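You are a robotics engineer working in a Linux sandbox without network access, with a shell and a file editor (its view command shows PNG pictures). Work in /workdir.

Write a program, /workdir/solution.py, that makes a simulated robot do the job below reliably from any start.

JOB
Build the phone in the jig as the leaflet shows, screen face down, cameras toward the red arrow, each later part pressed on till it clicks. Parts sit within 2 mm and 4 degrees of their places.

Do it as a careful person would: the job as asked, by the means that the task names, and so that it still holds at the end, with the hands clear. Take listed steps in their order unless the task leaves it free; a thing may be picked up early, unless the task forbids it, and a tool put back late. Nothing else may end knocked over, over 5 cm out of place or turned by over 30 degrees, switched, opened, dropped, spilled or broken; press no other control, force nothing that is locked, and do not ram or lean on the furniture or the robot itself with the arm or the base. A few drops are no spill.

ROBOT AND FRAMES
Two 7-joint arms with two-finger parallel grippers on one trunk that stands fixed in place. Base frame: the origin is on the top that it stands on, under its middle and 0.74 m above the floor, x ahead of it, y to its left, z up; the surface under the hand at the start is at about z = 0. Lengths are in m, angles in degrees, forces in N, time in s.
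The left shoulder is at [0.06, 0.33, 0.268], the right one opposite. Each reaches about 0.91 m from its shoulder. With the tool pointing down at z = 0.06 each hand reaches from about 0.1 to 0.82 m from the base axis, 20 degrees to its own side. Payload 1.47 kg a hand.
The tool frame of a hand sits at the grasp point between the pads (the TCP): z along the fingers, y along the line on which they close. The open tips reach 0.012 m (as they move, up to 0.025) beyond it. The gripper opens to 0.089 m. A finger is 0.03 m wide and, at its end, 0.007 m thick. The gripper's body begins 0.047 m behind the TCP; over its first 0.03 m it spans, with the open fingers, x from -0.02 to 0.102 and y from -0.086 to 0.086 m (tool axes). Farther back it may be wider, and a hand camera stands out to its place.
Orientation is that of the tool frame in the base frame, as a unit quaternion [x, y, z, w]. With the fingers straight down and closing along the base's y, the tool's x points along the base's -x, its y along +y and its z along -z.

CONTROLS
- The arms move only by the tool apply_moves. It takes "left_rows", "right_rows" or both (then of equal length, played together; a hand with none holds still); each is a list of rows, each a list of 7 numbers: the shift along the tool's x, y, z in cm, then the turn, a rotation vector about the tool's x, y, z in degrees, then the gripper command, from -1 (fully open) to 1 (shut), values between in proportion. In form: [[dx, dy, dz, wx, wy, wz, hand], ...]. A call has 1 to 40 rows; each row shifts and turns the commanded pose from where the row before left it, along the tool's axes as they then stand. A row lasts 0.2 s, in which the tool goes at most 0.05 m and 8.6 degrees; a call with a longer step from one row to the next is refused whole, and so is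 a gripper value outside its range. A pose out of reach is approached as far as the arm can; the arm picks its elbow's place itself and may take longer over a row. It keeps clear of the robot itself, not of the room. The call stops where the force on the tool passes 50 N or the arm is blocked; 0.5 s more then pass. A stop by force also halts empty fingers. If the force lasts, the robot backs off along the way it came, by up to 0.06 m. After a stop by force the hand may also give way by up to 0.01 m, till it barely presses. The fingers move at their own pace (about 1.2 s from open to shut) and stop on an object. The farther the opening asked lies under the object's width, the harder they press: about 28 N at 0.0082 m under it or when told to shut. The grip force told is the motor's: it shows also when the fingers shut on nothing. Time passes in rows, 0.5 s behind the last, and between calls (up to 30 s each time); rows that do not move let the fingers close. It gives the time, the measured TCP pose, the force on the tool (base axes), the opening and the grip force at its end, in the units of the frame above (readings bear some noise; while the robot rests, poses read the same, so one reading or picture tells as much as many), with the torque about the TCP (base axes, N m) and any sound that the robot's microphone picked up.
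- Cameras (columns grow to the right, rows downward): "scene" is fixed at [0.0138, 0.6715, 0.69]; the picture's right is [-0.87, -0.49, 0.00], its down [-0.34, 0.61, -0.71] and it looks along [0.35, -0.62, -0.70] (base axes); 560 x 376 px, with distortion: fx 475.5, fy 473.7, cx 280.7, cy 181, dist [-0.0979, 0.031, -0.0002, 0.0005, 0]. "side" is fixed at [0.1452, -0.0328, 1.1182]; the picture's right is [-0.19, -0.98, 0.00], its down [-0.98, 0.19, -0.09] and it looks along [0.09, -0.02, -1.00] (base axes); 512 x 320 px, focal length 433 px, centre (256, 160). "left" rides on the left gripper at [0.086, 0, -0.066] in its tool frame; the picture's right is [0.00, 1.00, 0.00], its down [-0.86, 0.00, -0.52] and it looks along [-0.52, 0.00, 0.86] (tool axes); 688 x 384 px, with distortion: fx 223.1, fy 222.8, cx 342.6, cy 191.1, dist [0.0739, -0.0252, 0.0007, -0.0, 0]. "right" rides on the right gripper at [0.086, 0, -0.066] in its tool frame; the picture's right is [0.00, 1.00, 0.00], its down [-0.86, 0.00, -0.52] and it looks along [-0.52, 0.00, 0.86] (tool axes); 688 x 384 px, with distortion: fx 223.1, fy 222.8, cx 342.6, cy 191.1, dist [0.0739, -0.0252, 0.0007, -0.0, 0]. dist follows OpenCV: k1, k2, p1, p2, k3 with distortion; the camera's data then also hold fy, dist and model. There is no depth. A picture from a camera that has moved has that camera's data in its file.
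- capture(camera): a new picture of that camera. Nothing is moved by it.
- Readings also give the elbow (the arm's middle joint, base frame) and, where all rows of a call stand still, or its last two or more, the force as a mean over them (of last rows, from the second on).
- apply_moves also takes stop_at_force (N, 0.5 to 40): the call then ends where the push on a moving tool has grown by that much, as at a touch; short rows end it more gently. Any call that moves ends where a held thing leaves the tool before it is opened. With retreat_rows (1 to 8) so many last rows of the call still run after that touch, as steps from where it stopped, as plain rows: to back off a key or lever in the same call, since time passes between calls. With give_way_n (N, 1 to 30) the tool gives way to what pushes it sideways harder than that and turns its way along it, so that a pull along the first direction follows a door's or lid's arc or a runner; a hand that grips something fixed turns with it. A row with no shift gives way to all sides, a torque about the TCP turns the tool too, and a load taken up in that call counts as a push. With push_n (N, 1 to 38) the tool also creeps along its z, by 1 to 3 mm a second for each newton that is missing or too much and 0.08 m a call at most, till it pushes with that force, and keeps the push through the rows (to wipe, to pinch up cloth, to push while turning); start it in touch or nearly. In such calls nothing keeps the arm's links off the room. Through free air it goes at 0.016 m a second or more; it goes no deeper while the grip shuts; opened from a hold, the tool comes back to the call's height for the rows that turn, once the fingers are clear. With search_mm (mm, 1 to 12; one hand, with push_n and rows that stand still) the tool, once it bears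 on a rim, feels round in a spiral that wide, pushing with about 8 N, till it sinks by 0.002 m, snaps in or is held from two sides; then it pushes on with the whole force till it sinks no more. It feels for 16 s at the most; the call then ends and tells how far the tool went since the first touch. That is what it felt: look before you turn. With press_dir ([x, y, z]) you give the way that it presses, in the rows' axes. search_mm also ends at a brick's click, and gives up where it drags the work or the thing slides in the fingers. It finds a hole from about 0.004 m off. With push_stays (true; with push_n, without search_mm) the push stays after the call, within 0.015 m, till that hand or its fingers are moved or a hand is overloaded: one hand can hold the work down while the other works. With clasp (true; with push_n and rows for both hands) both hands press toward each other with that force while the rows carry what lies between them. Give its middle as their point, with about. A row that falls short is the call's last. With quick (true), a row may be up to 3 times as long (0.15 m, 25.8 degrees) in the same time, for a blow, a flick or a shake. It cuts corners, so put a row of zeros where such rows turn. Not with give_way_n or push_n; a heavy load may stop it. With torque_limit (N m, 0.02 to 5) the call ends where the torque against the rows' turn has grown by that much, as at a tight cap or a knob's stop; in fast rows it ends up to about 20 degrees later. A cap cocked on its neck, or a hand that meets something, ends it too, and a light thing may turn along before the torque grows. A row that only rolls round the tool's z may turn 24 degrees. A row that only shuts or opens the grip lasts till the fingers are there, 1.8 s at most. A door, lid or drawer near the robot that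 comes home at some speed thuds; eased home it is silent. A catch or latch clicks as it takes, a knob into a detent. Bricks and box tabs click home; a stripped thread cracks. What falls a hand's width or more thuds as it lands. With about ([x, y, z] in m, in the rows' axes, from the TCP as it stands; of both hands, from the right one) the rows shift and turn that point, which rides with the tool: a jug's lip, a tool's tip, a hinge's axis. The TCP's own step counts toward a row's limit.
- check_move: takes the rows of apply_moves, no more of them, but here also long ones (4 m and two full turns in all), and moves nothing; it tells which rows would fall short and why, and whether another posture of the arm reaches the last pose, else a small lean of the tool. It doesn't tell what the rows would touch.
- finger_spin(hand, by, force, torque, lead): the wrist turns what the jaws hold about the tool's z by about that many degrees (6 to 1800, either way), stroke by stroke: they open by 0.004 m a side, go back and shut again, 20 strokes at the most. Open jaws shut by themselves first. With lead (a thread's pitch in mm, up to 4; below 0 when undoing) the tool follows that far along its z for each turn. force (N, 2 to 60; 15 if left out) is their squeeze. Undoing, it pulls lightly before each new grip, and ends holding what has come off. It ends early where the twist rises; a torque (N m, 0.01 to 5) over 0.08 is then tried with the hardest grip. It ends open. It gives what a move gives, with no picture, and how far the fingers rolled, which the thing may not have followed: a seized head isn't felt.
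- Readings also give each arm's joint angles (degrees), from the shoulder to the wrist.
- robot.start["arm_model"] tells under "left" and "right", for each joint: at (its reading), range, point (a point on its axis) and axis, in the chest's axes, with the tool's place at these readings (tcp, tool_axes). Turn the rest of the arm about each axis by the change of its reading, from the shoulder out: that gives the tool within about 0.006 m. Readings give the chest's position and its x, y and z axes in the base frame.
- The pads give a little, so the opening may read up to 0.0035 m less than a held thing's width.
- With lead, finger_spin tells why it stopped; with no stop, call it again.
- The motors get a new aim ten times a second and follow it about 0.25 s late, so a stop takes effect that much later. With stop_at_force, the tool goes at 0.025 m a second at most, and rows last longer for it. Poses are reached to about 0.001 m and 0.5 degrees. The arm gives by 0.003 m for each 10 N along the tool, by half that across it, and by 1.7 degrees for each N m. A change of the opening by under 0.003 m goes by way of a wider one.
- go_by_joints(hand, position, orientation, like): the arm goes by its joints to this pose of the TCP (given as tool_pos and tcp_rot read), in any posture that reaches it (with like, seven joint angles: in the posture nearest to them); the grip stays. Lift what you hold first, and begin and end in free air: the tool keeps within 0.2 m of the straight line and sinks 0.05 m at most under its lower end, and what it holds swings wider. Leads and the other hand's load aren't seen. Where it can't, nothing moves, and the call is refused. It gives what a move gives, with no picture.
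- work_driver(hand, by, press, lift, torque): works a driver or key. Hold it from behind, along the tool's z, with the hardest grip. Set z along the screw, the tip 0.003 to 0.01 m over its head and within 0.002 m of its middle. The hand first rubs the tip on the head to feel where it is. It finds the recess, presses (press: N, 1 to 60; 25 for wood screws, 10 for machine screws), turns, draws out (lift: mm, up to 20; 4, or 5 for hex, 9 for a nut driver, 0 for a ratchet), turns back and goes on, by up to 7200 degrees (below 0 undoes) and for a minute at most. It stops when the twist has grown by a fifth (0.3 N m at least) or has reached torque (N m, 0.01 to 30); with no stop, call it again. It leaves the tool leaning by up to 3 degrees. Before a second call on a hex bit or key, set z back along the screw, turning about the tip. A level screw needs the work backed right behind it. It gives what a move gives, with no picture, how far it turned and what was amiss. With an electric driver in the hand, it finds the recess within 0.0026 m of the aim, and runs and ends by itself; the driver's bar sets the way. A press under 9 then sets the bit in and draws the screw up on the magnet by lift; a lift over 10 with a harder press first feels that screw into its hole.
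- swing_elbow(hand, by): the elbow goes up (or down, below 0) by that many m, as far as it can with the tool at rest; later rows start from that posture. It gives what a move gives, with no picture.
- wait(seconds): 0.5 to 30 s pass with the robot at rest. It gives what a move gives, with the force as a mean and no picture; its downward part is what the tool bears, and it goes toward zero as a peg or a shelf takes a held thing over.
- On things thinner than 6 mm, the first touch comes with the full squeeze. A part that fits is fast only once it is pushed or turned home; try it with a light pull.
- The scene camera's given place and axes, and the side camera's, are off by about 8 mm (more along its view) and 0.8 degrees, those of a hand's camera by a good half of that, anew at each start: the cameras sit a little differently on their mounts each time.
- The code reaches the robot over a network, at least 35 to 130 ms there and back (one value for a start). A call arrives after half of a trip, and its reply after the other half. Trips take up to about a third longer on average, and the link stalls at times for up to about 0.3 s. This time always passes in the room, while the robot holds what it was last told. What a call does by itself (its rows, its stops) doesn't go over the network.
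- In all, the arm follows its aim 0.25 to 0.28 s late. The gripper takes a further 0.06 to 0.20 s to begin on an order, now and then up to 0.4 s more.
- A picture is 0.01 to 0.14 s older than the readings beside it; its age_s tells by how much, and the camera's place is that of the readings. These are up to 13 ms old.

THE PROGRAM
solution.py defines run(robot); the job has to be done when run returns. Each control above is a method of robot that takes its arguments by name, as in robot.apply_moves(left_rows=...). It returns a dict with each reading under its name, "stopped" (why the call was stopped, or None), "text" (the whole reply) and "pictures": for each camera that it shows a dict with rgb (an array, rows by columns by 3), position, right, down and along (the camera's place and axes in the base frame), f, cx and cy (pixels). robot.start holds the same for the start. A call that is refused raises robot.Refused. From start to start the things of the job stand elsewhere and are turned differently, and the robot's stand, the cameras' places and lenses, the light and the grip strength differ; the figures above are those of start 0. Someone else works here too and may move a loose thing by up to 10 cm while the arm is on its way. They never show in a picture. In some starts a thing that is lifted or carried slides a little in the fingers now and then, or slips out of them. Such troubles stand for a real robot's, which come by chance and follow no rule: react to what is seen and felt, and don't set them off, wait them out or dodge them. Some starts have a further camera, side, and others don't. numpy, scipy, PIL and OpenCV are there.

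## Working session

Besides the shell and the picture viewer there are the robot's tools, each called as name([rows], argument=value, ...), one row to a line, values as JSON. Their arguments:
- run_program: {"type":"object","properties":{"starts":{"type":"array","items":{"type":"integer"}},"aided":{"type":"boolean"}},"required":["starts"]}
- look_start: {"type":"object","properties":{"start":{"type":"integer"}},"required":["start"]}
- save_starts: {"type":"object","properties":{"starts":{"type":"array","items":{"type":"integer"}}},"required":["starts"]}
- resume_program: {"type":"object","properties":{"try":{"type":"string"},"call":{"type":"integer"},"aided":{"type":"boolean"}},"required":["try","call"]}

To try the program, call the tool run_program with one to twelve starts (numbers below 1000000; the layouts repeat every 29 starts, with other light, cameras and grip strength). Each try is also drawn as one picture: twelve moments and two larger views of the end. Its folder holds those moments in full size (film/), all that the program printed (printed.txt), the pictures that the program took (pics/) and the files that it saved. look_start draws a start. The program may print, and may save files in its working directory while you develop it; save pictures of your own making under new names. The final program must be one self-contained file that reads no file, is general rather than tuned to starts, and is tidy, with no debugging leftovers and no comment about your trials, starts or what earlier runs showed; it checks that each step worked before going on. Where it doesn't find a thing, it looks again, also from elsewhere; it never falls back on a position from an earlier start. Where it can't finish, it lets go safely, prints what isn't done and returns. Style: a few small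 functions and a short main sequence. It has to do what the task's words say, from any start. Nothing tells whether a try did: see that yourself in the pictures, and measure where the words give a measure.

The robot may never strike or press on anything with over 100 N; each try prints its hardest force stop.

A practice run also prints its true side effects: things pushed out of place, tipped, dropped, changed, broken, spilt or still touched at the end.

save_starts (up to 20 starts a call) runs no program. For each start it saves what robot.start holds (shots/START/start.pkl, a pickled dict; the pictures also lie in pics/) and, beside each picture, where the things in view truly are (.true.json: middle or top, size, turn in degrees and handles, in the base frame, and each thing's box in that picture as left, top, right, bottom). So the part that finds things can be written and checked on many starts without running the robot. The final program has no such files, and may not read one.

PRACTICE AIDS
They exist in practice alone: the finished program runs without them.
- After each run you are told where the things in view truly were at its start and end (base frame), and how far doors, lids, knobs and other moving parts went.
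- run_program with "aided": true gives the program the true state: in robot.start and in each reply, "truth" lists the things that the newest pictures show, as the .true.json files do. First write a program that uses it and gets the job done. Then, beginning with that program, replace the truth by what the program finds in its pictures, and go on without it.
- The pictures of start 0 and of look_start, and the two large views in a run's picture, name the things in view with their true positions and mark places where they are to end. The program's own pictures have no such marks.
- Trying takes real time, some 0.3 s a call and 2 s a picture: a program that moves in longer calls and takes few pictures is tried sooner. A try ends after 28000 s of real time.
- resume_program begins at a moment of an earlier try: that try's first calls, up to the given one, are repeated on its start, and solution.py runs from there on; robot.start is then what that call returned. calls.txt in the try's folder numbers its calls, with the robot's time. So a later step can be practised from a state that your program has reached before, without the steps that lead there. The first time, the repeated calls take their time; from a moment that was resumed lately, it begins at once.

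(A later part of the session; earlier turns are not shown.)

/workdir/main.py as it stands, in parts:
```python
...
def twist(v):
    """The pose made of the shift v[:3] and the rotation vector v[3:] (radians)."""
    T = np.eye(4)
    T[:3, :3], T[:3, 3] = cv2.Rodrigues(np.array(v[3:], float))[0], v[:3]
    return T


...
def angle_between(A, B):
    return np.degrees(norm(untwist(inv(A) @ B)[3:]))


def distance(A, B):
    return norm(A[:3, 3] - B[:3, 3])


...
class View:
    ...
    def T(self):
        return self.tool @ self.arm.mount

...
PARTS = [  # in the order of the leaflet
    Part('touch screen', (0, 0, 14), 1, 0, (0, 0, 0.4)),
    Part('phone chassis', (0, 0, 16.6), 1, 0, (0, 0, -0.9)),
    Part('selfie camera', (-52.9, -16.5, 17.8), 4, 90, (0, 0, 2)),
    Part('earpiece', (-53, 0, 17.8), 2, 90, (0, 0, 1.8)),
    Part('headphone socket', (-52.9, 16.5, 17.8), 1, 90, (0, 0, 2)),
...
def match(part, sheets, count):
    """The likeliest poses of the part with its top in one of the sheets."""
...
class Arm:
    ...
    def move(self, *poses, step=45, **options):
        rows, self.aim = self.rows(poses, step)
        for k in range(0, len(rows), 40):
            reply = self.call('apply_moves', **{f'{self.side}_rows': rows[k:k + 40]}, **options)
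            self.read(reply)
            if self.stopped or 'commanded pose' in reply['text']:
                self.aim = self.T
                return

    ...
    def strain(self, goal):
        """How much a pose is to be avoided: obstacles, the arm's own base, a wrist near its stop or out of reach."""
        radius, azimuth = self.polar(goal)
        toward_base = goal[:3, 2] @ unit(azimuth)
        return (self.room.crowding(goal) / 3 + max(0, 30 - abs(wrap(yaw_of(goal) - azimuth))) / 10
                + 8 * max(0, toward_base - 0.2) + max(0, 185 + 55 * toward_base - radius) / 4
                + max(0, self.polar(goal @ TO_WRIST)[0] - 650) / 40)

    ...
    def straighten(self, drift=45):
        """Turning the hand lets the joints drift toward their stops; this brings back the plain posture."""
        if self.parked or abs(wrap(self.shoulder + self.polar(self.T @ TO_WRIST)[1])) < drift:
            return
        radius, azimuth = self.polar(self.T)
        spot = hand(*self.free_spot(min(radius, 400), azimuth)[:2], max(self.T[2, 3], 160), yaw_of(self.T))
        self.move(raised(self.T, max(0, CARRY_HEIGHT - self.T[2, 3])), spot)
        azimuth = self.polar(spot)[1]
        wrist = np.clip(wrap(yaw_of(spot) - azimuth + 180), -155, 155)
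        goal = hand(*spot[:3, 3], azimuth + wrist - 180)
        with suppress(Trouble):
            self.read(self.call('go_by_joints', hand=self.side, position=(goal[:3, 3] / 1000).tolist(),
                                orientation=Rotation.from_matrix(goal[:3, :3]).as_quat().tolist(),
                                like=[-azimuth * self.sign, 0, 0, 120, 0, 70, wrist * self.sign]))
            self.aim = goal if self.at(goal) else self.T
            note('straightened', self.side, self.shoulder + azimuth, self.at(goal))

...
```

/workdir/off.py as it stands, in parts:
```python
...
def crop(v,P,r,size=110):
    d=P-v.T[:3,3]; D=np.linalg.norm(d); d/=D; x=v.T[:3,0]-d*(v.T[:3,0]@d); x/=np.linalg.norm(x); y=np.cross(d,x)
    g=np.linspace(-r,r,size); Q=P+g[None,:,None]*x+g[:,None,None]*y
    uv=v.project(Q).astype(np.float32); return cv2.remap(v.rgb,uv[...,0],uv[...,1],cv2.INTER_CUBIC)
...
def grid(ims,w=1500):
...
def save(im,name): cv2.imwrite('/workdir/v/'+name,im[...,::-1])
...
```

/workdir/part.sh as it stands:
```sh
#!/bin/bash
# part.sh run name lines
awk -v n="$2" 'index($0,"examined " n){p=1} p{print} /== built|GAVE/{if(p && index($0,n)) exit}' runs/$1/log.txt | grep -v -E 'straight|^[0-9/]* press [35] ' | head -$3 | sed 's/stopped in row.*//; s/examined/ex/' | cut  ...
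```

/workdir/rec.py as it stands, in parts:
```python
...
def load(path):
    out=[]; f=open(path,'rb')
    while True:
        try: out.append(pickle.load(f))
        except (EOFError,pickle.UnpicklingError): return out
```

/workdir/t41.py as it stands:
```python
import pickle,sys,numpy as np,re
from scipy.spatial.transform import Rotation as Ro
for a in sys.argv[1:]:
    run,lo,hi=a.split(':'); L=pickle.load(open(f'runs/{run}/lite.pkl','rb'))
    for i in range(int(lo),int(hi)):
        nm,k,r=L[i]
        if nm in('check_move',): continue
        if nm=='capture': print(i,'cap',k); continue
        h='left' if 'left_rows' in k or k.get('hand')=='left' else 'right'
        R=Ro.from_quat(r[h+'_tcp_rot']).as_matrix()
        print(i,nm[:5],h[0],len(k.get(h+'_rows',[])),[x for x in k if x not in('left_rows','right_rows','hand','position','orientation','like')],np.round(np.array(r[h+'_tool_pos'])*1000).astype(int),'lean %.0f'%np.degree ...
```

```bash
cd /workdir; cat runs/028_*/log.txt | cut -c1-140; python - <<'E'
import rec
R=rec.load('runs/028_start14/rec.pkl')
for i in (26,27,28,36,37,38): print(R[i][2]['text'][:300])
E
```

```text
4/0 straightened left 36.18 True
4/0 at 93 True -135.70
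14/0 az 93 lean 45 85 80 80 80 85 | 90 90 90 90 90 |
24/0 az 93 lean 60 80 80 75 75 80 | 85 85 80 85 85 |
34/0 az 93 lean 70 80 75 70 75 80 | 80 80 75 80 80 |
44/0 az 93 lean 78 75 70 70 75 75 | 80 75 75 75 80 |
48/0 straightened left 31.40 True
48/0 at 53 True -138.00
58/0 az 53 lean 45 95 90 90 90 95 | 100 100 100 100 100 |
68/0 az 53 lean 60 90 85 85 85 90 | 95 95 95 95 95 |
78/0 az 53 lean 70 90 90 85 85 90 | 95 90 90 90 95 |
88/0 az 53 lean 78 85 85 85 85 90 | 90 90 85 85 90 |
4/0 straightened left 13.29 True
4/0 at 3 True -145.60
14/0 az 3 lean 45 105 100 95 100 105 | 110 110 105 110 110 |
24/0 az 3 lean 60 100 95 90 95 100 | 105 100 100 105 105 |
34/0 az 3 lean 70 95 95 90 95 100 | 100 100 95 100 100 |
44/0 az 3 lean 78 95 90 90 95 95 | 100 95 90 95 100 |
48/0 straightened left 20.83 True
48/0 at -42 True -144.50
58/0 az -42 lean 45 95 90 90 95 95 | 105 100 100 105 105 |
68/0 az -42 lean 60 95 85 85 90 95 | 100 95 95 100 100 |
78/0 az -42 lean 70 90 85 85 90 95 | 95 90 90 95 95 |
88/0 az -42 lean 78 90 85 85 90 95 | 90 85 85 90 95 |
left hand would fall short: row 31, 32, 33, 34, 35 (row 31: the arm would meet the robot's body; short by 0.004 m and 0.0 degrees; no clear posture reaches the last pose from here)
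left hand would fall short: row 25, 26, 27, 28 (row 25: the arm would meet the robot's body; short by 0.008 m and 0.0 degrees; no clear posture reaches the last pose from here)
left hand would fall short: row 24, 25, 26, 27, 28 (row 24: the arm would meet the robot's body; short by 0.007 m and 0.0 degrees; no clear posture reaches the last pose from here)
left hand would fall short: row 32, 33, 34, 35 (row 32: the arm would meet the robot's body; short by 0.006 m and 0.0 degrees; no clear posture reaches the last pose from here)
left hand would fall short: row 25, 26, 27, 28 (row 25: the arm would meet the robot's body; short by 0.007 m and 0.0 degrees; no clear posture reaches the last pose from here)
left hand would fall short: row 24, 25, 26, 27, 28 (row 24: the arm would meet the robot's body; short by 0.005 m and 0.0 degrees; no clear posture reaches the last pose from here)
```

```bash
cd /workdir; export OMP_NUM_THREADS=1 OPENBLAS_NUM_THREADS=1; cat > t42.py <<'E'
import rec,glob,sys,pickle,numpy as np,re,os
for run in sorted(glob.glob(sys.argv[1])):
    if os.path.exists(run+'/lite.pkl'): L=pickle.load(open(run+'/lite.pkl','rb'))
    else: L=[(n,k,{a:b for a,b in r.items() if a!='pictures'}) for n,k,r in rec.load(run+'/rec.pkl')]
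    tr={}; out=[]
    for i,(n,k,r) in enumerate(L):
        for t in r.get('truth') or []: tr[t['name']]=t
        if 'left the tool' in r['text'] or 'leaves the tool' in r['text']:
            h='left' if 'left_rows' in k else 'right'; p=np.array(r[h+'_tool_pos'])*1000
            log=[l for l in open(run+'/log.txt') if ' plan ' in l and int(l.split('/')[0])<=i]
            if not log: continue
            name=re.search('plan (.*) (left|right)',log[-1]).group(1)
            t=next((t for n2,k2,r2 in L[i+1:i+60] if n2=='capture' for t in r2.get('truth') or [] if t['name']==name),None)
            gi=max(int(l.split('/')[0]) for l in open(run+'/log.txt') if ' gripped ' in l and int(l.split('/')[0])<=i)
            print(run[5:],i,name,'dt %.1f'%(r['time']-L[gi][2]['time']),'hand',p.round().astype(int),'->',t and (np.round(np.array(t['centre'])*1000).astype(int),t['tilt'],np.round(np.array(t['foot_top_z'])*1000).astype(int)),re.findall('heard.*',r['text']))
    print(run[5:],len(L))
E
python t42.py 'runs/02[5-7]*' | cut -c1-170
```

```text
025_start0 169
025_start1 170
025_start3 170
025_start4 169
025_start6 202
026_start29 172
026_start30 171
026_start31 178
026_start32 177
026_start35 149
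026_start36 168
026_start41 161
026_start43 163
026_start47 164
026_start53 168
026_start55 170
027_start29 4000
027_start30 201 phone chassis dt 0.8 hand [ 299 -205   40] -> (array([ 303, -204,   15]), 0, array([13, 16])) []
027_start30 641 wide camera dt 1.1 hand [349 470  53] -> (array([361, 471,  10]), 90, array([ 3, 16])) []
027_start30 927 card reader dt 1.3 hand [462 322  65] -> (array([446, 321,  12]), 90, array([ 6, 17])) []
027_start30 4000
027_start31 1243
027_start32 991
027_start35 189 vibration motor dt 1.1 hand [319  20  55] -> (array([319,  19,  16]), 0, array([14, 18])) []
027_start35 254 touch screen dt 4.6 hand [307  18 100] -> (array([296,  15,  18]), 2, array([14, 22])) []
027_start35 389 phone chassis dt 4.3 hand [ 286 -163   99] -> (array([ 236, -171,   15]), 0, array([13, 16])) []
027_start35 876 chip shield dt 128.7 hand [308  59  53] -> None []
027_start35 1068 board cover dt 5.0 hand [310  72  99] -> (array([319,  41,  24]), 7, array([17, 31])) []
027_start35 1156 camera bezel dt 6.3 hand [373 122  99] -> None []
027_start35 2768
027_start36 874 vibration motor dt 1.0 hand [591 394  32] -> (array([600, 389,   2]), 0, array([0, 4])) []
027_start36 891 vibration motor dt 0.0 hand [594 394  32] -> (array([603, 387,   2]), 0, array([0, 4])) []
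027_start36 915 vibration motor dt 2.3 hand [589 387  97] -> (array([621, 310,   2]), 0, array([0, 4])) []
027_start36 953 vibration motor dt 0.0 hand [612 308  31] -> (array([623, 311,   2]), 0, array([0, 4])) []
027_start36 1204 chip shield dt 1.8 hand [341 209  65] -> (array([331, 209,  15]), 180, array([13, 16])) []
027_start36 1305 chip shield dt 141.6 hand [309  57  52] -> None []
027_start36 1317 chip shield dt 163.6 hand [314  33  44] -> None ['heard: snap']
027_start36 1619
027_start41 170 touch screen dt 7.6 hand [302  19 100] -> (array([261,  -9,  12]), 15, array([ 0, 24])) []
027_start41 265 selfie camera dt 4.3 hand [311  81  99] -> (array([313, 154,  20]), 0, array([18, 23])) []
027_start41 494 vibration motor dt 2.7 hand [246 152  59] -> (array([225, 137,   2]), 180, array([0, 4])) []
027_start41 1337 zoom camera dt 0.0 hand [322 148  46] -> (array([327, 152,  16]), 0, array([14, 18])) []
027_start41 2636 speaker cover dt 1.2 hand [315  80  61] -> (array([315,  82,  17]), 0, array([14, 20])) []
027_start41 3004
027_start43 1215
027_start47 899
027_start53 1294
027_start55 2628 chip shield dt 307.1 hand [314  32  45] -> (array([311,  60,  23]), 0, array([22, 25])) []
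027_start55 4000
```

```bash
cd /workdir; export OMP_NUM_THREADS=1 OPENBLAS_NUM_THREADS=1; ./part.sh 027_start41 'vibration motor' 34 | cut -c1-125; echo; ./part.sh 027_start30 'card reader' 14| cut -c1-125; echo;  ./part.sh 027_start36 'chip shield' 12| cut -c1-125; echo; ./part.sh 027_start35 'camera bezel' 12| cut -c1-125; cat t38.py
```

```text
478/81 ex vibration motor 2 0.79 [198.3 219.3 2.2] 22.93 0.00 T[198 219   2] y-134.0 t0 z[0 4]
479/81 plan vibration motor left 0.42 lean 30 0 0 headings 22.93 -0.09 True 0
482/82 before grip 0.90 0.75 [198.3 219.3 2.1] T[198 219   2] y-134.0 t0 z[0 4]
491/82 gripped [0.7 -0.5 -0.0] 9.10 19.20
494/82 carry False 3.60 0.10 
494/82 TROUBLE the part was lost on the way
503/84 ex vibration motor 2 0.78 [225.6 137.0 1.4] 25.77 0.00 T[225 137   2] y-37.0 t180 z[0 4]
504/84 plan vibration motor left 0.33 lean 30 0 0 headings 25.77 -0.09 True 0
507/85 before grip 0.86 0.74 [225.6 136.9 1.4] T[225 137   2] y-37.0 t180 z[0 4]
519/85 gripped [-0.3 -0.3 -0.2] 9.30 18.60
523/86 in hand 0.70 [0.2 -0.1 0.0] [0.0 0.4 0.1] 9.30 T[295  82  35] y-64.0 t179 z[33 37]
525/86 touch [1.5 0.4 1.2] 0
526/86 search [-2.8 3.2 -0.1] 1 None 9.30
534/86 press phone chassis [-0.2 -1.3 2.1] 1
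544/86 press vibration motor [0.4 -0.5 1.8] 1
561/86 regripped vibration motor [-0.6 1.1 6.0] 3.80 1
562/86 search [-4.2 5.1 1.8] 1 None
568/86 press phone chassis [-0.3 -0.7 1.9] 1
578/86 press vibration motor [-0.5 -0.9 -0.1] 1
590/86 regripped phone chassis [0.0 -0.0 4.2] 50.20 1
591/86 search [-0.3 -1.9 4.7] 1 None
601/86 regripped vibration motor [0.4 0.6 2.8] 3.30 1
602/86 search [-2.3 0.4 2.1] 1 None
604/86 GAVE UP a latch came open as the vibration motor went in

917/127 ex card reader 2 0.61 [462.4 322.0 15.1] 83.36 0.00 T[463 323  15] y-96.0 t0 z[13 16]
918/127 plan card reader left 1.25 lean 30 0 0 headings 83.36 -90.16 True 0
921/128 before grip 0.62 0.59 [462.5 321.9 15.0] T[463 323  15] y-96.0 t0 z[13 16]
926/128 gripped [0.6 0.5 0.2] 9.60 12.60
927/128 TROUBLE the grip missed
934/130 ex card reader 2 0.08 [462.7 322.9 13.6] 80.03 22.74 T[446 321  12] y-108.0 t90 z[ 6 17]
948/134 ex card reader 2 0.06 [463.1 323.0 11.4] 93.99 21.32 T[446 321  12] y-108.0 t90 z[ 6 17]
954/136 ex card reader 2 0.14 [351.0 331.9 11.3] 84.23 0.00 T[446 321  12] y-108.0 t90 z[ 6 17]
960/138 ex card reader 2 0 [289.5 757.8 11.4] -0.00 0.00 T[446 321  12] y-108.0 t90 z[ 6 17]
970/140 ex card reader 2 0 [244.7 -136.1 11.5] -0.00 0.00 T[446 321  12] y-108.0 t90 z[ 6 17]
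978/142 ex card reader 2 0 [475.1 262.0 11.0] -0.00 0.00 T[446 321  12] y-108.0 t90 z[ 6 17]
986/144 ex card reader 2 0 [240.7 -113.3 11.0] -0.00 0.00 T[446 321  12] y-108.0 t90 z[ 6 17]
1059/163 survey 19 13
1065/165 ex card reader 2 0.28 [296.3 144.9 22.9] 4.12 0.00 T[446 321  12] y-108.0 t90 z[ 6 17]

1188/200 ex chip shield 2 0.76 [334.8 211.8 14.9] 69.70 0.00 T[335 212  15] y-110.0 t0 z[13 16]
1189/200 plan chip shield left 4.40 lean 18 0 0 headings 159.70 0.12 True 0
1192/201 before grip 0.83 0.78 [334.8 211.8 14.9] T[335 212  15] y-110.0 t0 z[13 16]
1201/201 gripped [-0.4 0.8 0.4] 26.50 10.10
1204/201 carry False 21.70 0.10 
1204/201 TROUBLE the part was lost on the way
1214/203 ex chip shield 2 0.75 [331.1 209.6 14.5] 124.04 0.00 T[331 209  15] y-56.0 t180 z[13 16]
1215/203 plan chip shield left 2.62 lean 18 0 0 headings -145.96 0.12 True 0
1218/203 TROUBLE the hand did not get to the part
1225/205 ex chip shield 2 0.65 [331.0 209.8 14.6] 123.92 0.00 T[331 209  15] y-56.0 t180 z[13 16]
1226/205 plan chip shield left 3.04 lean 30 0 0 headings 33.92 0.12 True 0
1229/206 before grip 0.76 0.62 [331.0 209.7 14.4] T[331 209  15] y-56.0 t180 z[13 16]

1142/153 ex camera bezel 2 0.77 [459.2 268.7 15.1] 94.23 0.00
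1143/153 plan camera bezel left 0.91 lean 30 0 0 headings 94.23 -90.09 True 0
1146/154 before grip 0.90 1.00 [459.2 268.7 15.0]
1153/154 gripped [0.5 0.4 -0.0] 20.00 10.30
1156/154 carry False 14.10 0.00 
1156/154 TROUBLE the part was lost on the way
1163/156 ex camera bezel 2 0.16 [343.5 108.4 5.6] -0.46 12.71
1166/157 ex camera bezel 3 0.20 [343.5 108.2 5.3] -1.38 6.87
1180/161 ex camera bezel 2 0.08 [461.2 264.9 4.1] 98.34 28.86
1186/163 ex camera bezel 2 0.16 [282.5 108.6 6.0] 2.79 13.05
1189/164 ex camera bezel 3 0.18 [282.8 108.7 5.3] 2.75 11.05
1195/166 ex camera bezel 2 0.16 [343.4 108.1 5.1] -0.92 8.30
from off import *
ims=[]
for run,name,calls,pt in (('027_start55','vibration motor',(380,383,386),(217,329,5)),('027_start36','selfie camera',(367,370,373),(358,472,7)),('027_start29','zoom camera',(722,725,728),(358,464,9))):
    b,V=load(run,max(calls)); vs=[V[k] for k in V if min(calls)-3<=k<=max(calls)][-3:]
    f=examine(PN[name],vs,np.array(pt)); T,ps=fit(f.part.model,vs,f.T,[.001]*6,((1,.5,1),))
    print(name,f.score,f.centre,[likeness(T,p) for p in ps],[1-np.sum(p.errors**2)/np.sum(p.contrast**2) for p in ps],[ (round(s.score,2),s.centre.round()) for s in b.spots[PN[name]][:7]])
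    ims+=[overlay(p,4) for p in ps]
save(grid(ims,1500),'a.png')
```

```bash
cd /workdir; export OMP_NUM_THREADS=1 OPENBLAS_NUM_THREADS=1; cat > t43.py <<'E'
from off import *
ims=[]
for run,items in (('027_start36',[(1188,(335,212,15),22),(1192,(335,212,15),22),(1214,(331,209,15),22),(1229,(331,209,15),22)]),('027_start41',[(478,(198,219,2),9),(482,(198,219,2),9),(503,(225,137,2),9),(507,(225,137,2),9)]),('027_start30',[(930,(446,321,12),25),(934,(446,321,12),25)]),('027_start35',[(1160,(333,133,18),45),(1163,(333,133,18),45),(1166,(333,133,18),45)])):
    b,V=load(run,max(i[0] for i in items)+1)
    for c,p,r in items:
        v=V[min(V,key=lambda k:abs(k-c))]; ims.append(crop(v,np.array(p,float),r,250))
save(grid(ims,1020),'a.png')
E
python t43.py
```

```text
(no output)
```

View /workdir/v/a.png

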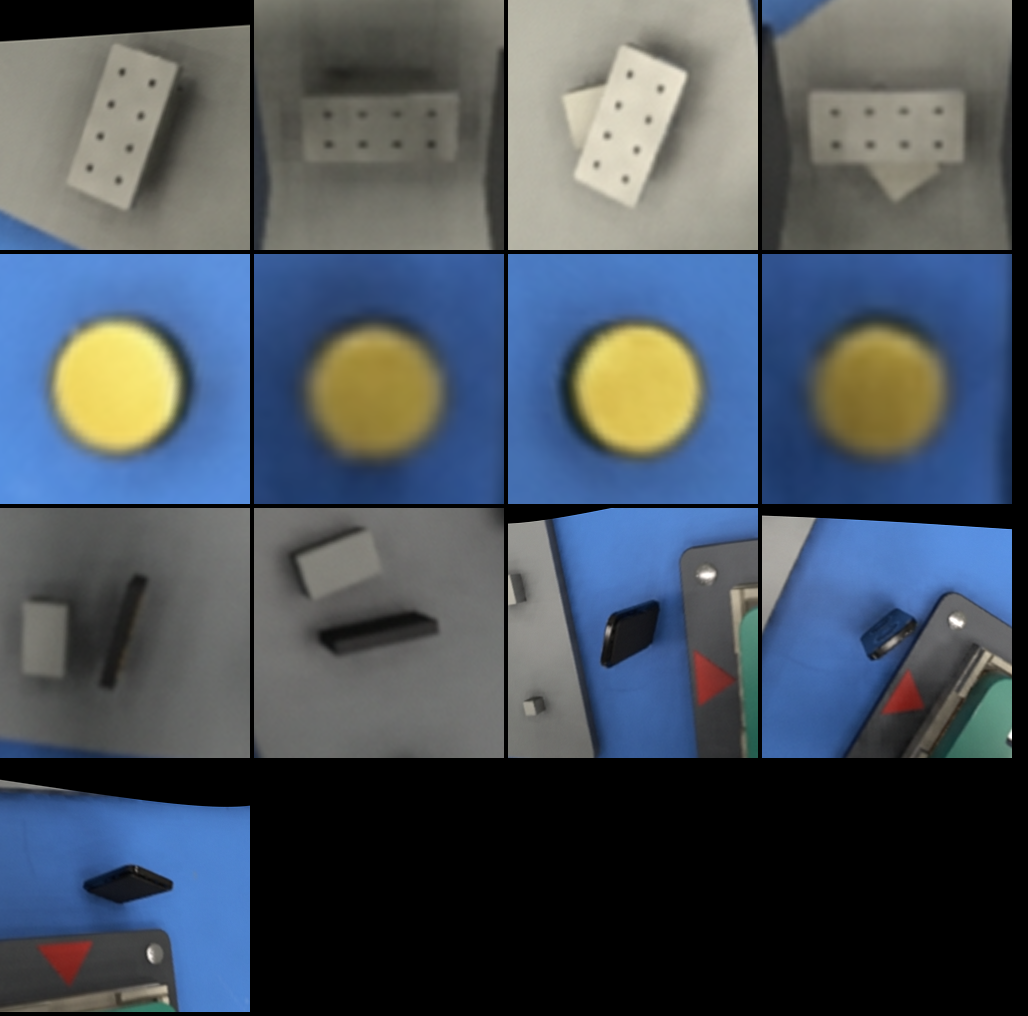

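```bash
cd /workdir; export OMP_NUM_THREADS=1 OPENBLAS_NUM_THREADS=1; ./part.sh 027_start36 'chip shield' 32| tail -20 | cut -c1-125; python t41.py 027_start36:1244:1254 | cut -c1-200 | sed 's/\[[-0-9 ]*\] \(row\| \[\)/\1/'; cat t36.py | head -30; python t36.py | tail -25 | cut -c1-170
```

```text
1242/206 gripped [0.2 0.7 0.4] 27.00 11.50
1246/207 in hand 0.83 [0.0 -0.1 0.1] [-0.4 -0.0 1.0] 27.00 T[312  60  35] y-89.0 t179 z[33 37]
1249/207 touch [-0.0 0.2 0.3] 0
1250/207 search [-0.1 1.5 0.0] 0 
1257/207 press mainboard [-0.3 -1.0 0.2] 2
1266/207 press chip shield [0.0 -0.2 0.4] 2
1276/207 press phone chassis [0.6 0.2 0.0] 2
1288/207 regripped mainboard [0.4 -0.2 0.1] 48.20 2
1289/207 search [-0.6 -0.5 -0.0] 3 
1304/207 regripped chip shield [0.3 -0.9 1.6] 22.50 3
1305/207 search [-1.6 -2.4 1.2] 3 
1317/207 regripped phone chassis [0.6 0.8 1.4] 53.50 2
1324/207 press mainboard [-0.4 -1.0 -0.4] 2
1333/207 press chip shield [-0.7 0.0 -0.4] 2
1342/207 press phone chassis [1.1 -0.1 0.1] 2
1356/207 regripped mainboard [-0.3 -0.1 0.8] 47.60 2
1357/207 search [0.6 -0.0 0.7] 2 
1368/207 regripped chip shield [-0.7 0.2 1.6] 22.20 2
1369/207 search [-3.4 0.3 1.5] 2 
1378/207 regripped phone chassis [-0.4 -1.5 0.6] 54.60 2
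1245 apply l 5 [] [313  60  64] lean 30 w27.0  []
1246 cap {'camera': 'left'}
1247 apply l 3 [] [311  60  52] lean 30 w27.0  []
1248 apply l 2 [] [311  59  54] lean 30 w27.0  []
1249 apply l 5 ['stop_at_force'] [311  59  52] lean 30 w27.0 row 4 (left hand): the force on the tool changed by as much []
1250 apply l 3 ['push_n', 'press_dir', 'search_mm'] [310  59  51] lean 30 w27.0 row 3 (left hand): it sank and bears again, or is held from []
1251 apply l 2 ['push_n', 'press_dir', 'give_way_n'] [310  58  51] lean 30 w31.0  []
1252 apply l 2 [] [310  59  63] lean 30 w31.0  ['heard: pop']
1253 apply l 1 [] [312  60  67] lean 30 w0.1  []
import glob,re,sys,collections
S=collections.defaultdict(list)
for run in sorted(glob.glob(sys.argv[1])):
    for l in open(run+'/log.txt'):
        w=l.split()
        if 'GAVE UP a latch' in l and run[-2:] in ('30','41','29'): break
        if len(w)<3 or not re.match(r'\d+/',w[0]): continue
        if w[1]=='plan': part=w[2]+w[3][:3]
        if w[1]=='touch': cur=[ '%s%s'%(w[4].strip(']'),'*' if w[5]=='-1' else '')]; S[part].append(cur)
        if w[1]=='search' and len(cur)==1 and '*' not in cur[0]: cur.append('>%s%s'%(w[4].strip(']'),'*' if w[5]=='-1' else '!'))
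for k,v in S.items(): print(k,' '.join(''.join(c) for c in v))Traceback (most recent call last):
  File "/workdir/t36.py", line 3, in <module>
    for run in sorted(glob.glob(sys.argv[1])):
                                ~~~~~~~~^^^
IndexError: list index out of range
```

```bash
cd /workdir; python t36.py 'runs/027*' | cut -c1-190; python t41.py 027_start36:1248:1253 | grep -o "heard.*"; python - <<'E'
import pickle
L=pickle.load(open('runs/027_start36/lite.pkl','rb'))
for i in range(1249,1253): print(i,L[i][2]['text'][:300].replace('\n',' | '),L[i][2]['left_force'])
L=pickle.load(open('runs/027_start41/lite.pkl','rb'))
for i in range(525,529): print(i,L[i][2]['text'][:300].replace('\n',' | '),L[i][2]['left_force'])
E
```

```text
touchscr 0.6* 1.4* 0.4* -0.2* 1.3* 2.8* 2.6* 3.7* 1.9* 0.8* 0.5* 0.5*
phonecha 1.3>0.5* 0.9>0.6! 1.0>0.6* 0.7>-0.1* 1.2>1.2! 1.3>0.9! 1.0* 0.6* 1.0>0.2* 1.2* 1.2>0.8!
selfiecam 0.4* 0.6* 0.5>-0.5* 2.3* 0.5* 1.4* 1.7>0.7! 1.5* 0.7>-0.2* 0.9>0.3*
earpiecerig 1.0* 1.6>0.5*
headphonesoc 0.1* 1.2>0.1* 0.4>-0.5* 0.8* 0.5* 0.8* 1.0* 1.2* 0.8* 0.6>-0.3* 0.4*
portboa -0.1* 1.5>0.0* 0.6* 0.4* 0.1* 1.0>-0.7* 1.0* 0.2* -0.4* 1.1>-0.6! 0.9>-0.0*
vibrationmot 0.9* 0.2* 0.1>0.3* -0.5>-0.9! 0.1* 0.2* 1.2>-0.1! 0.1* 0.3* 0.3>-0.1*
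loudspeakerlef -0.1* 1.4>0.1* 1.2* 1.3* 1.2* 1.9>0.8* 1.2* 1.4>0.4* 2.1>0.5* 0.9*
mainboardrig 1.2* 0.4* 0.1* 0.4* 0.4* 0.9* 1.2>0.2*
widecam 0.4>-1.2! 0.2>-0.6! -0.3* 0.4>-0.3* -0.2* 1.1>0.1! 0.7>-0.6! 0.9* 0.4* 0.4>-0.9*
cardrea 0.5* 0.2* 1.4* 0.9* 0.9>0.1* 0.7* 0.8* 0.3* 0.1*
chipshi 0.9>-0.3! -0.5* 0.4* 0.4* 0.3>0.0! 0.8* 0.3* 0.3* 0.3*
earpiecelef 1.0* 0.1* 1.8* 0.9>-0.6* 0.4* 1.2* 0.1*
mainboardlef 0.4* 0.8>-0.3! -0.0*
zoomcam 1.1>0.5! 1.7>0.9* 2.1>1.2! 0.5* 1.0>-0.3* 1.0* 0.6* 0.6* 0.4*
pouchbat -0.4* 1.3>0.4* 0.6>-0.2* 1.0>-0.5* 1.8>0.3* 0.9* 4.3>3.6* 1.3>-0.0*
speakercov 0.5* -0.0* 0.9>-0.1* 0.0* 0.3* 1.4>0.3* 2.0>0.7*
boardcov 0.8* 0.1* 3.2>-0.5* 1.0* 2.1* 0.5* 0.9*
backshe 2.2>1.4* 1.1* 1.6>0.7* 6.5>0.5* 1.6>-0.0* 2.9>1.7* 1.3>-0.3* 1.1>0.2*
camerabez 1.0>0.3* -0.2>-0.6* -0.0>-0.0! -0.2* 0.9* 0.4>0.0! 0.8>-0.1*
heard: pop']
1249 stopped in row 4 (left hand): the force on the tool changed by as much as was asked; the commanded pose now lies on the row's line, as far along as the tool got [0.2, 0.8, 0.2]
1250 the left tool went since the first touch: [-0.0011, 0.0002, 0.0001] | stopped in row 3 (left hand): it sank and bears again, or is held from two sides; the commanded pose is now the measured one [0.1, 0.9, 1.0]
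1251  [-0.4, -0.1, 1.2]
1252 heard: pop [1.1, 0.0, -1.1]
525 stopped in row 5 (left hand): the force on the tool changed by as much as was asked; the commanded pose now lies on the row's line, as far along as the tool got [-0.2, -0.3, 0.3]
526 the left tool went since the first touch: [-0.0045, 0.0034, -0.0011] | heard: pop [1.4, -2.6, 2.6]
527 heard: snap [1.3, -3.6, 2.8]
528  [0.5, -4.1, 0.2]
```

```bash
cd /workdir; export OMP_NUM_THREADS=1 OPENBLAS_NUM_THREADS=1; cat > t44.py <<'E'
import pickle,glob,re,numpy as np
from main import *
def TT(r,h): return twist(np.r_[np.array(r[h+'_tool_pos'])*1000,Rotation.from_quat(r[h+'_tcp_rot']).as_rotvec()])
def play(T,rows):
    for r in rows: T=T@twist(np.r_[np.array(r[:3])*10,np.radians(r[3:6])])
    return T
n=0
for run in sorted(glob.glob('runs/027*')):
    L=pickle.load(open(run+'/lite.pkl','rb')); M=[(i,k,r) for i,(nm,k,r) in enumerate(L) if nm in('apply_moves','go_by_joints')]; m=0
    for h in('left','right'):
        H=[(i,k,r) for i,k,r in M if h+'_rows' in k or k.get('hand')==h]
        for a,b,c in zip(H,H[1:],H[2:]):
            if 'out of reach' in b[2]['text'] and h+'_rows' in b[1] and h+'_rows' in c[1] and 'out of reach' not in a[2]['text']:
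                cmd=play(TT(a[2],h),b[1][h+'_rows']); meas=TT(b[2],h); end=TT(c[2],h)
                if distance(cmd,meas)>5 and m<3:
                    m+=1; print(run[-2:],b[0],'short %.0f/%.0f'%(distance(cmd,meas),angle_between(cmd,meas)),'next: from cmd %.0f, from meas %.0f'%(distance(play(cmd,c[1][h+'_rows']),end),distance(play(meas,c[1][h+'_rows']),end)),'oor' in c[2]['text'] or 'out of reach' in c[2]['text'],len(c[1][h+'_rows']),re.sub('.*can: ','',b[2]['text'])[-110:].replace('\n','|'))
E
python t44.py | cut -c1-200; python t41.py 027_start29:2626:2644 | cut -c1-150
```

```text
29 316 short 7/0 next: from cmd 7, from meas 0 False 6 row 19 (row 19: the arm would meet the robot's body; short by 0.009 m and 0.0 degrees)
29 2642 short 83/4 next: from cmd 83, from meas 0 False 6 7: the arm would meet the robot's body; short by 0.008 m and 4.0 degrees)|stops so far: 1, the hardest at 52 N
29 2682 short 39/2 next: from cmd 61, from meas 24 True 4 row 1 (row 1: the arm is stretched; short by 0.006 m and 0.0 degrees)|stops so far: 1, the hardest at 52 N
30 3187 short 147/34 next: from cmd 120, from meas 2 False 7 row 36 (row 36: the arm would meet the robot's body; short by 0.042 m and 6.0 degrees)
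31 598 short 30/11 next: from cmd 30, from meas 0 False 6 row 22 (row 22: the arm would meet the robot's body; short by 0.001 m and 3.0 degrees)
35 766 short 33/3 next: from cmd 32, from meas 0 False 6 row 15 (row 15: joint 1 at its end (1 is at the shoulder); short by 0.0 m and 3.0 degrees)
35 712 short 96/47 next: from cmd 96, from meas 1 False 6 row 19 (row 19: joint 1, 7 at its end (1 is at the shoulder); short by 0.014 m and 7.0 degrees)
41 886 short 53/44 next: from cmd 53, from meas 0 False 6 nt 1 at its end (1 is at the shoulder); short by 0.008 m and 7.0 degrees)|stops so far: 1, the hardest at 55 N
53 872 short 74/0 next: from cmd 75, from meas 1 False 2 ow 23 (left hand): the arm was blocked (arm near the robot's body); the commanded pose is now the measured one
53 977 short 14/0 next: from cmd 208, from meas 200 True 8 row 2 (row 2: the arm would meet the robot's body; short by 0.013 m and 0.0 degrees)|stops so far: 1
55 2710 short 53/0 next: from cmd 53, from meas 0 False 6 row 16 (row 16: the arm would meet the robot's body; short by 0.006 m and 0.0 degrees)
55 2758 short 50/1 next: from cmd 50, from meas 0 False 6 row 16 (row 16: the arm would meet the robot's body; short by 0.005 m and 0.0 degrees)
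2641 apply r 40 [] [-124 -159  105] lean 0 w88.7 [-148 -100  -69  162  -73  106  -84]  []
2642 apply r 10 [] [ -72 -188  101] lean 27 w88.7 [-161  -56  -72  155  -38   83 -132]  []
2643 apply r 6 [] [ -72 -189  101] lean 27 w88.7 [-161  -56  -72  155  -38   83 -132]  []
```

```bash
cd /workdir; export OMP_NUM_THREADS=1 OPENBLAS_NUM_THREADS=1; cat > t45.py <<'E'
import glob,re,sys,numpy as np,collections
from main import *
PN={p.name:p for p in PARTS}; Tr=collections.defaultdict(list); Fa=collections.defaultdict(list)
for run in sorted(glob.glob(sys.argv[1])):
    for l in open(run+'/log.txt'):
        m=re.match(r'(\d+)/\d+ examined (.*) (\d) (-?[\d.]+) \[(.*?)\] (\S+) (\S+) T\[(.*?)\] y(\S+) t(\d+)',l)
        if not m or int(m[1])>3000: continue
        c=np.array(m[5].split(),float); t=np.array(m[8].split(),float); s=float(m[4]); tilt=float(m[7]); p=PN[m[2]]
        low=c[2]-(p.model.size[2] if abs(tilt-90)>45 else p.model.size[:2].min())/2
        if norm((c-t)[:2])<4:
            if s<.45: Tr[m[2],run[-2:]].append('%.2f/%d/%d'%(s,tilt,int(m[10])))
        elif s>.13 and low>-2.5: Fa[m[2],run[-2:]].append((s,'%.2f/%d(%d,%d,%d)'%(s,tilt,*c)))
print('true');[print(k,*v[:9]) for k,v in Tr.items()]
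print('false');[print(k,len(v),*[x[1] for x in sorted(v)[::-1][:4]]) for k,v in Fa.items()]
E
python t45.py 'runs/027*' | cut -c1-190
```

```text
true
('vibration motor', '29') 0.34/0/0 0.37/0/0
('zoom camera', '29') 0.34/90/90 0.30/90/90 0.34/90/90 0.27/90/90
('wide camera', '30') 0.43/90/90
('board cover', '30') 0.18/13/162 0.17/14/162 0.23/9/162 0.21/13/162 0.16/15/162 0.18/14/162 0.12/15/162 0.22/10/162 0.22/12/162
('wide camera', '31') 0.43/24/26
('earpiece', '32') 0.41/27/38
('selfie camera', '36') 0.36/90/90 0.32/90/90 0.44/90/90 0.38/90/90 0.39/90/90 0.40/90/90 0.40/90/90 0.36/90/90 0.37/90/90
('back shell', '41') 0.43/1/2 0.44/1/2 0.39/4/2 0.44/2/2
('vibration motor', '55') 0.20/90/90 0.18/90/90 0.19/90/90 0.18/90/90 0.24/90/90 0.22/90/90 0.24/90/90 0.26/90/90 0.25/90/90
false
('selfie camera', '29') 4 0.17/0(233,308,15) 0.14/90(232,304,12) 0.14/0(32,-378,8) 0.14/0(115,-329,9)
('zoom camera', '29') 19 0.28/90(321,331,5) 0.26/118(22,385,3) 0.25/118(22,384,3) 0.25/118(21,385,3)
('wide camera', '30') 2 0.35/90(345,27,8) 0.35/90(344,26,7)
('card reader', '30') 84 0.33/0(296,144,22) 0.32/7(296,135,22) 0.31/9(297,135,21) 0.31/8(304,145,21)
('board cover', '30') 4 0.27/4(297,131,6) 0.21/9(309,155,5) 0.17/9(309,155,5) 0.15/5(310,-35,13)
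('earpiece', '32') 5 0.44/90(339,169,10) 0.43/90(293,-34,14) 0.38/90(293,-34,14) 0.29/90(344,-23,13)
('selfie camera', '36') 14 0.21/0(355,266,11) 0.21/0(355,265,10) 0.18/0(270,360,15) 0.18/0(270,360,15)
('selfie camera', '41') 2 0.15/90(344,88,10) 0.14/90(344,88,10)
('loudspeaker', '41') 24 0.38/90(336,61,8) 0.38/15(418,253,12) 0.34/180(311,57,11) 0.32/16(416,253,12)
('vibration motor', '55') 150 0.36/0(409,296,13) 0.36/0(409,286,14) 0.35/0(409,296,13) 0.35/0(409,286,14)
```

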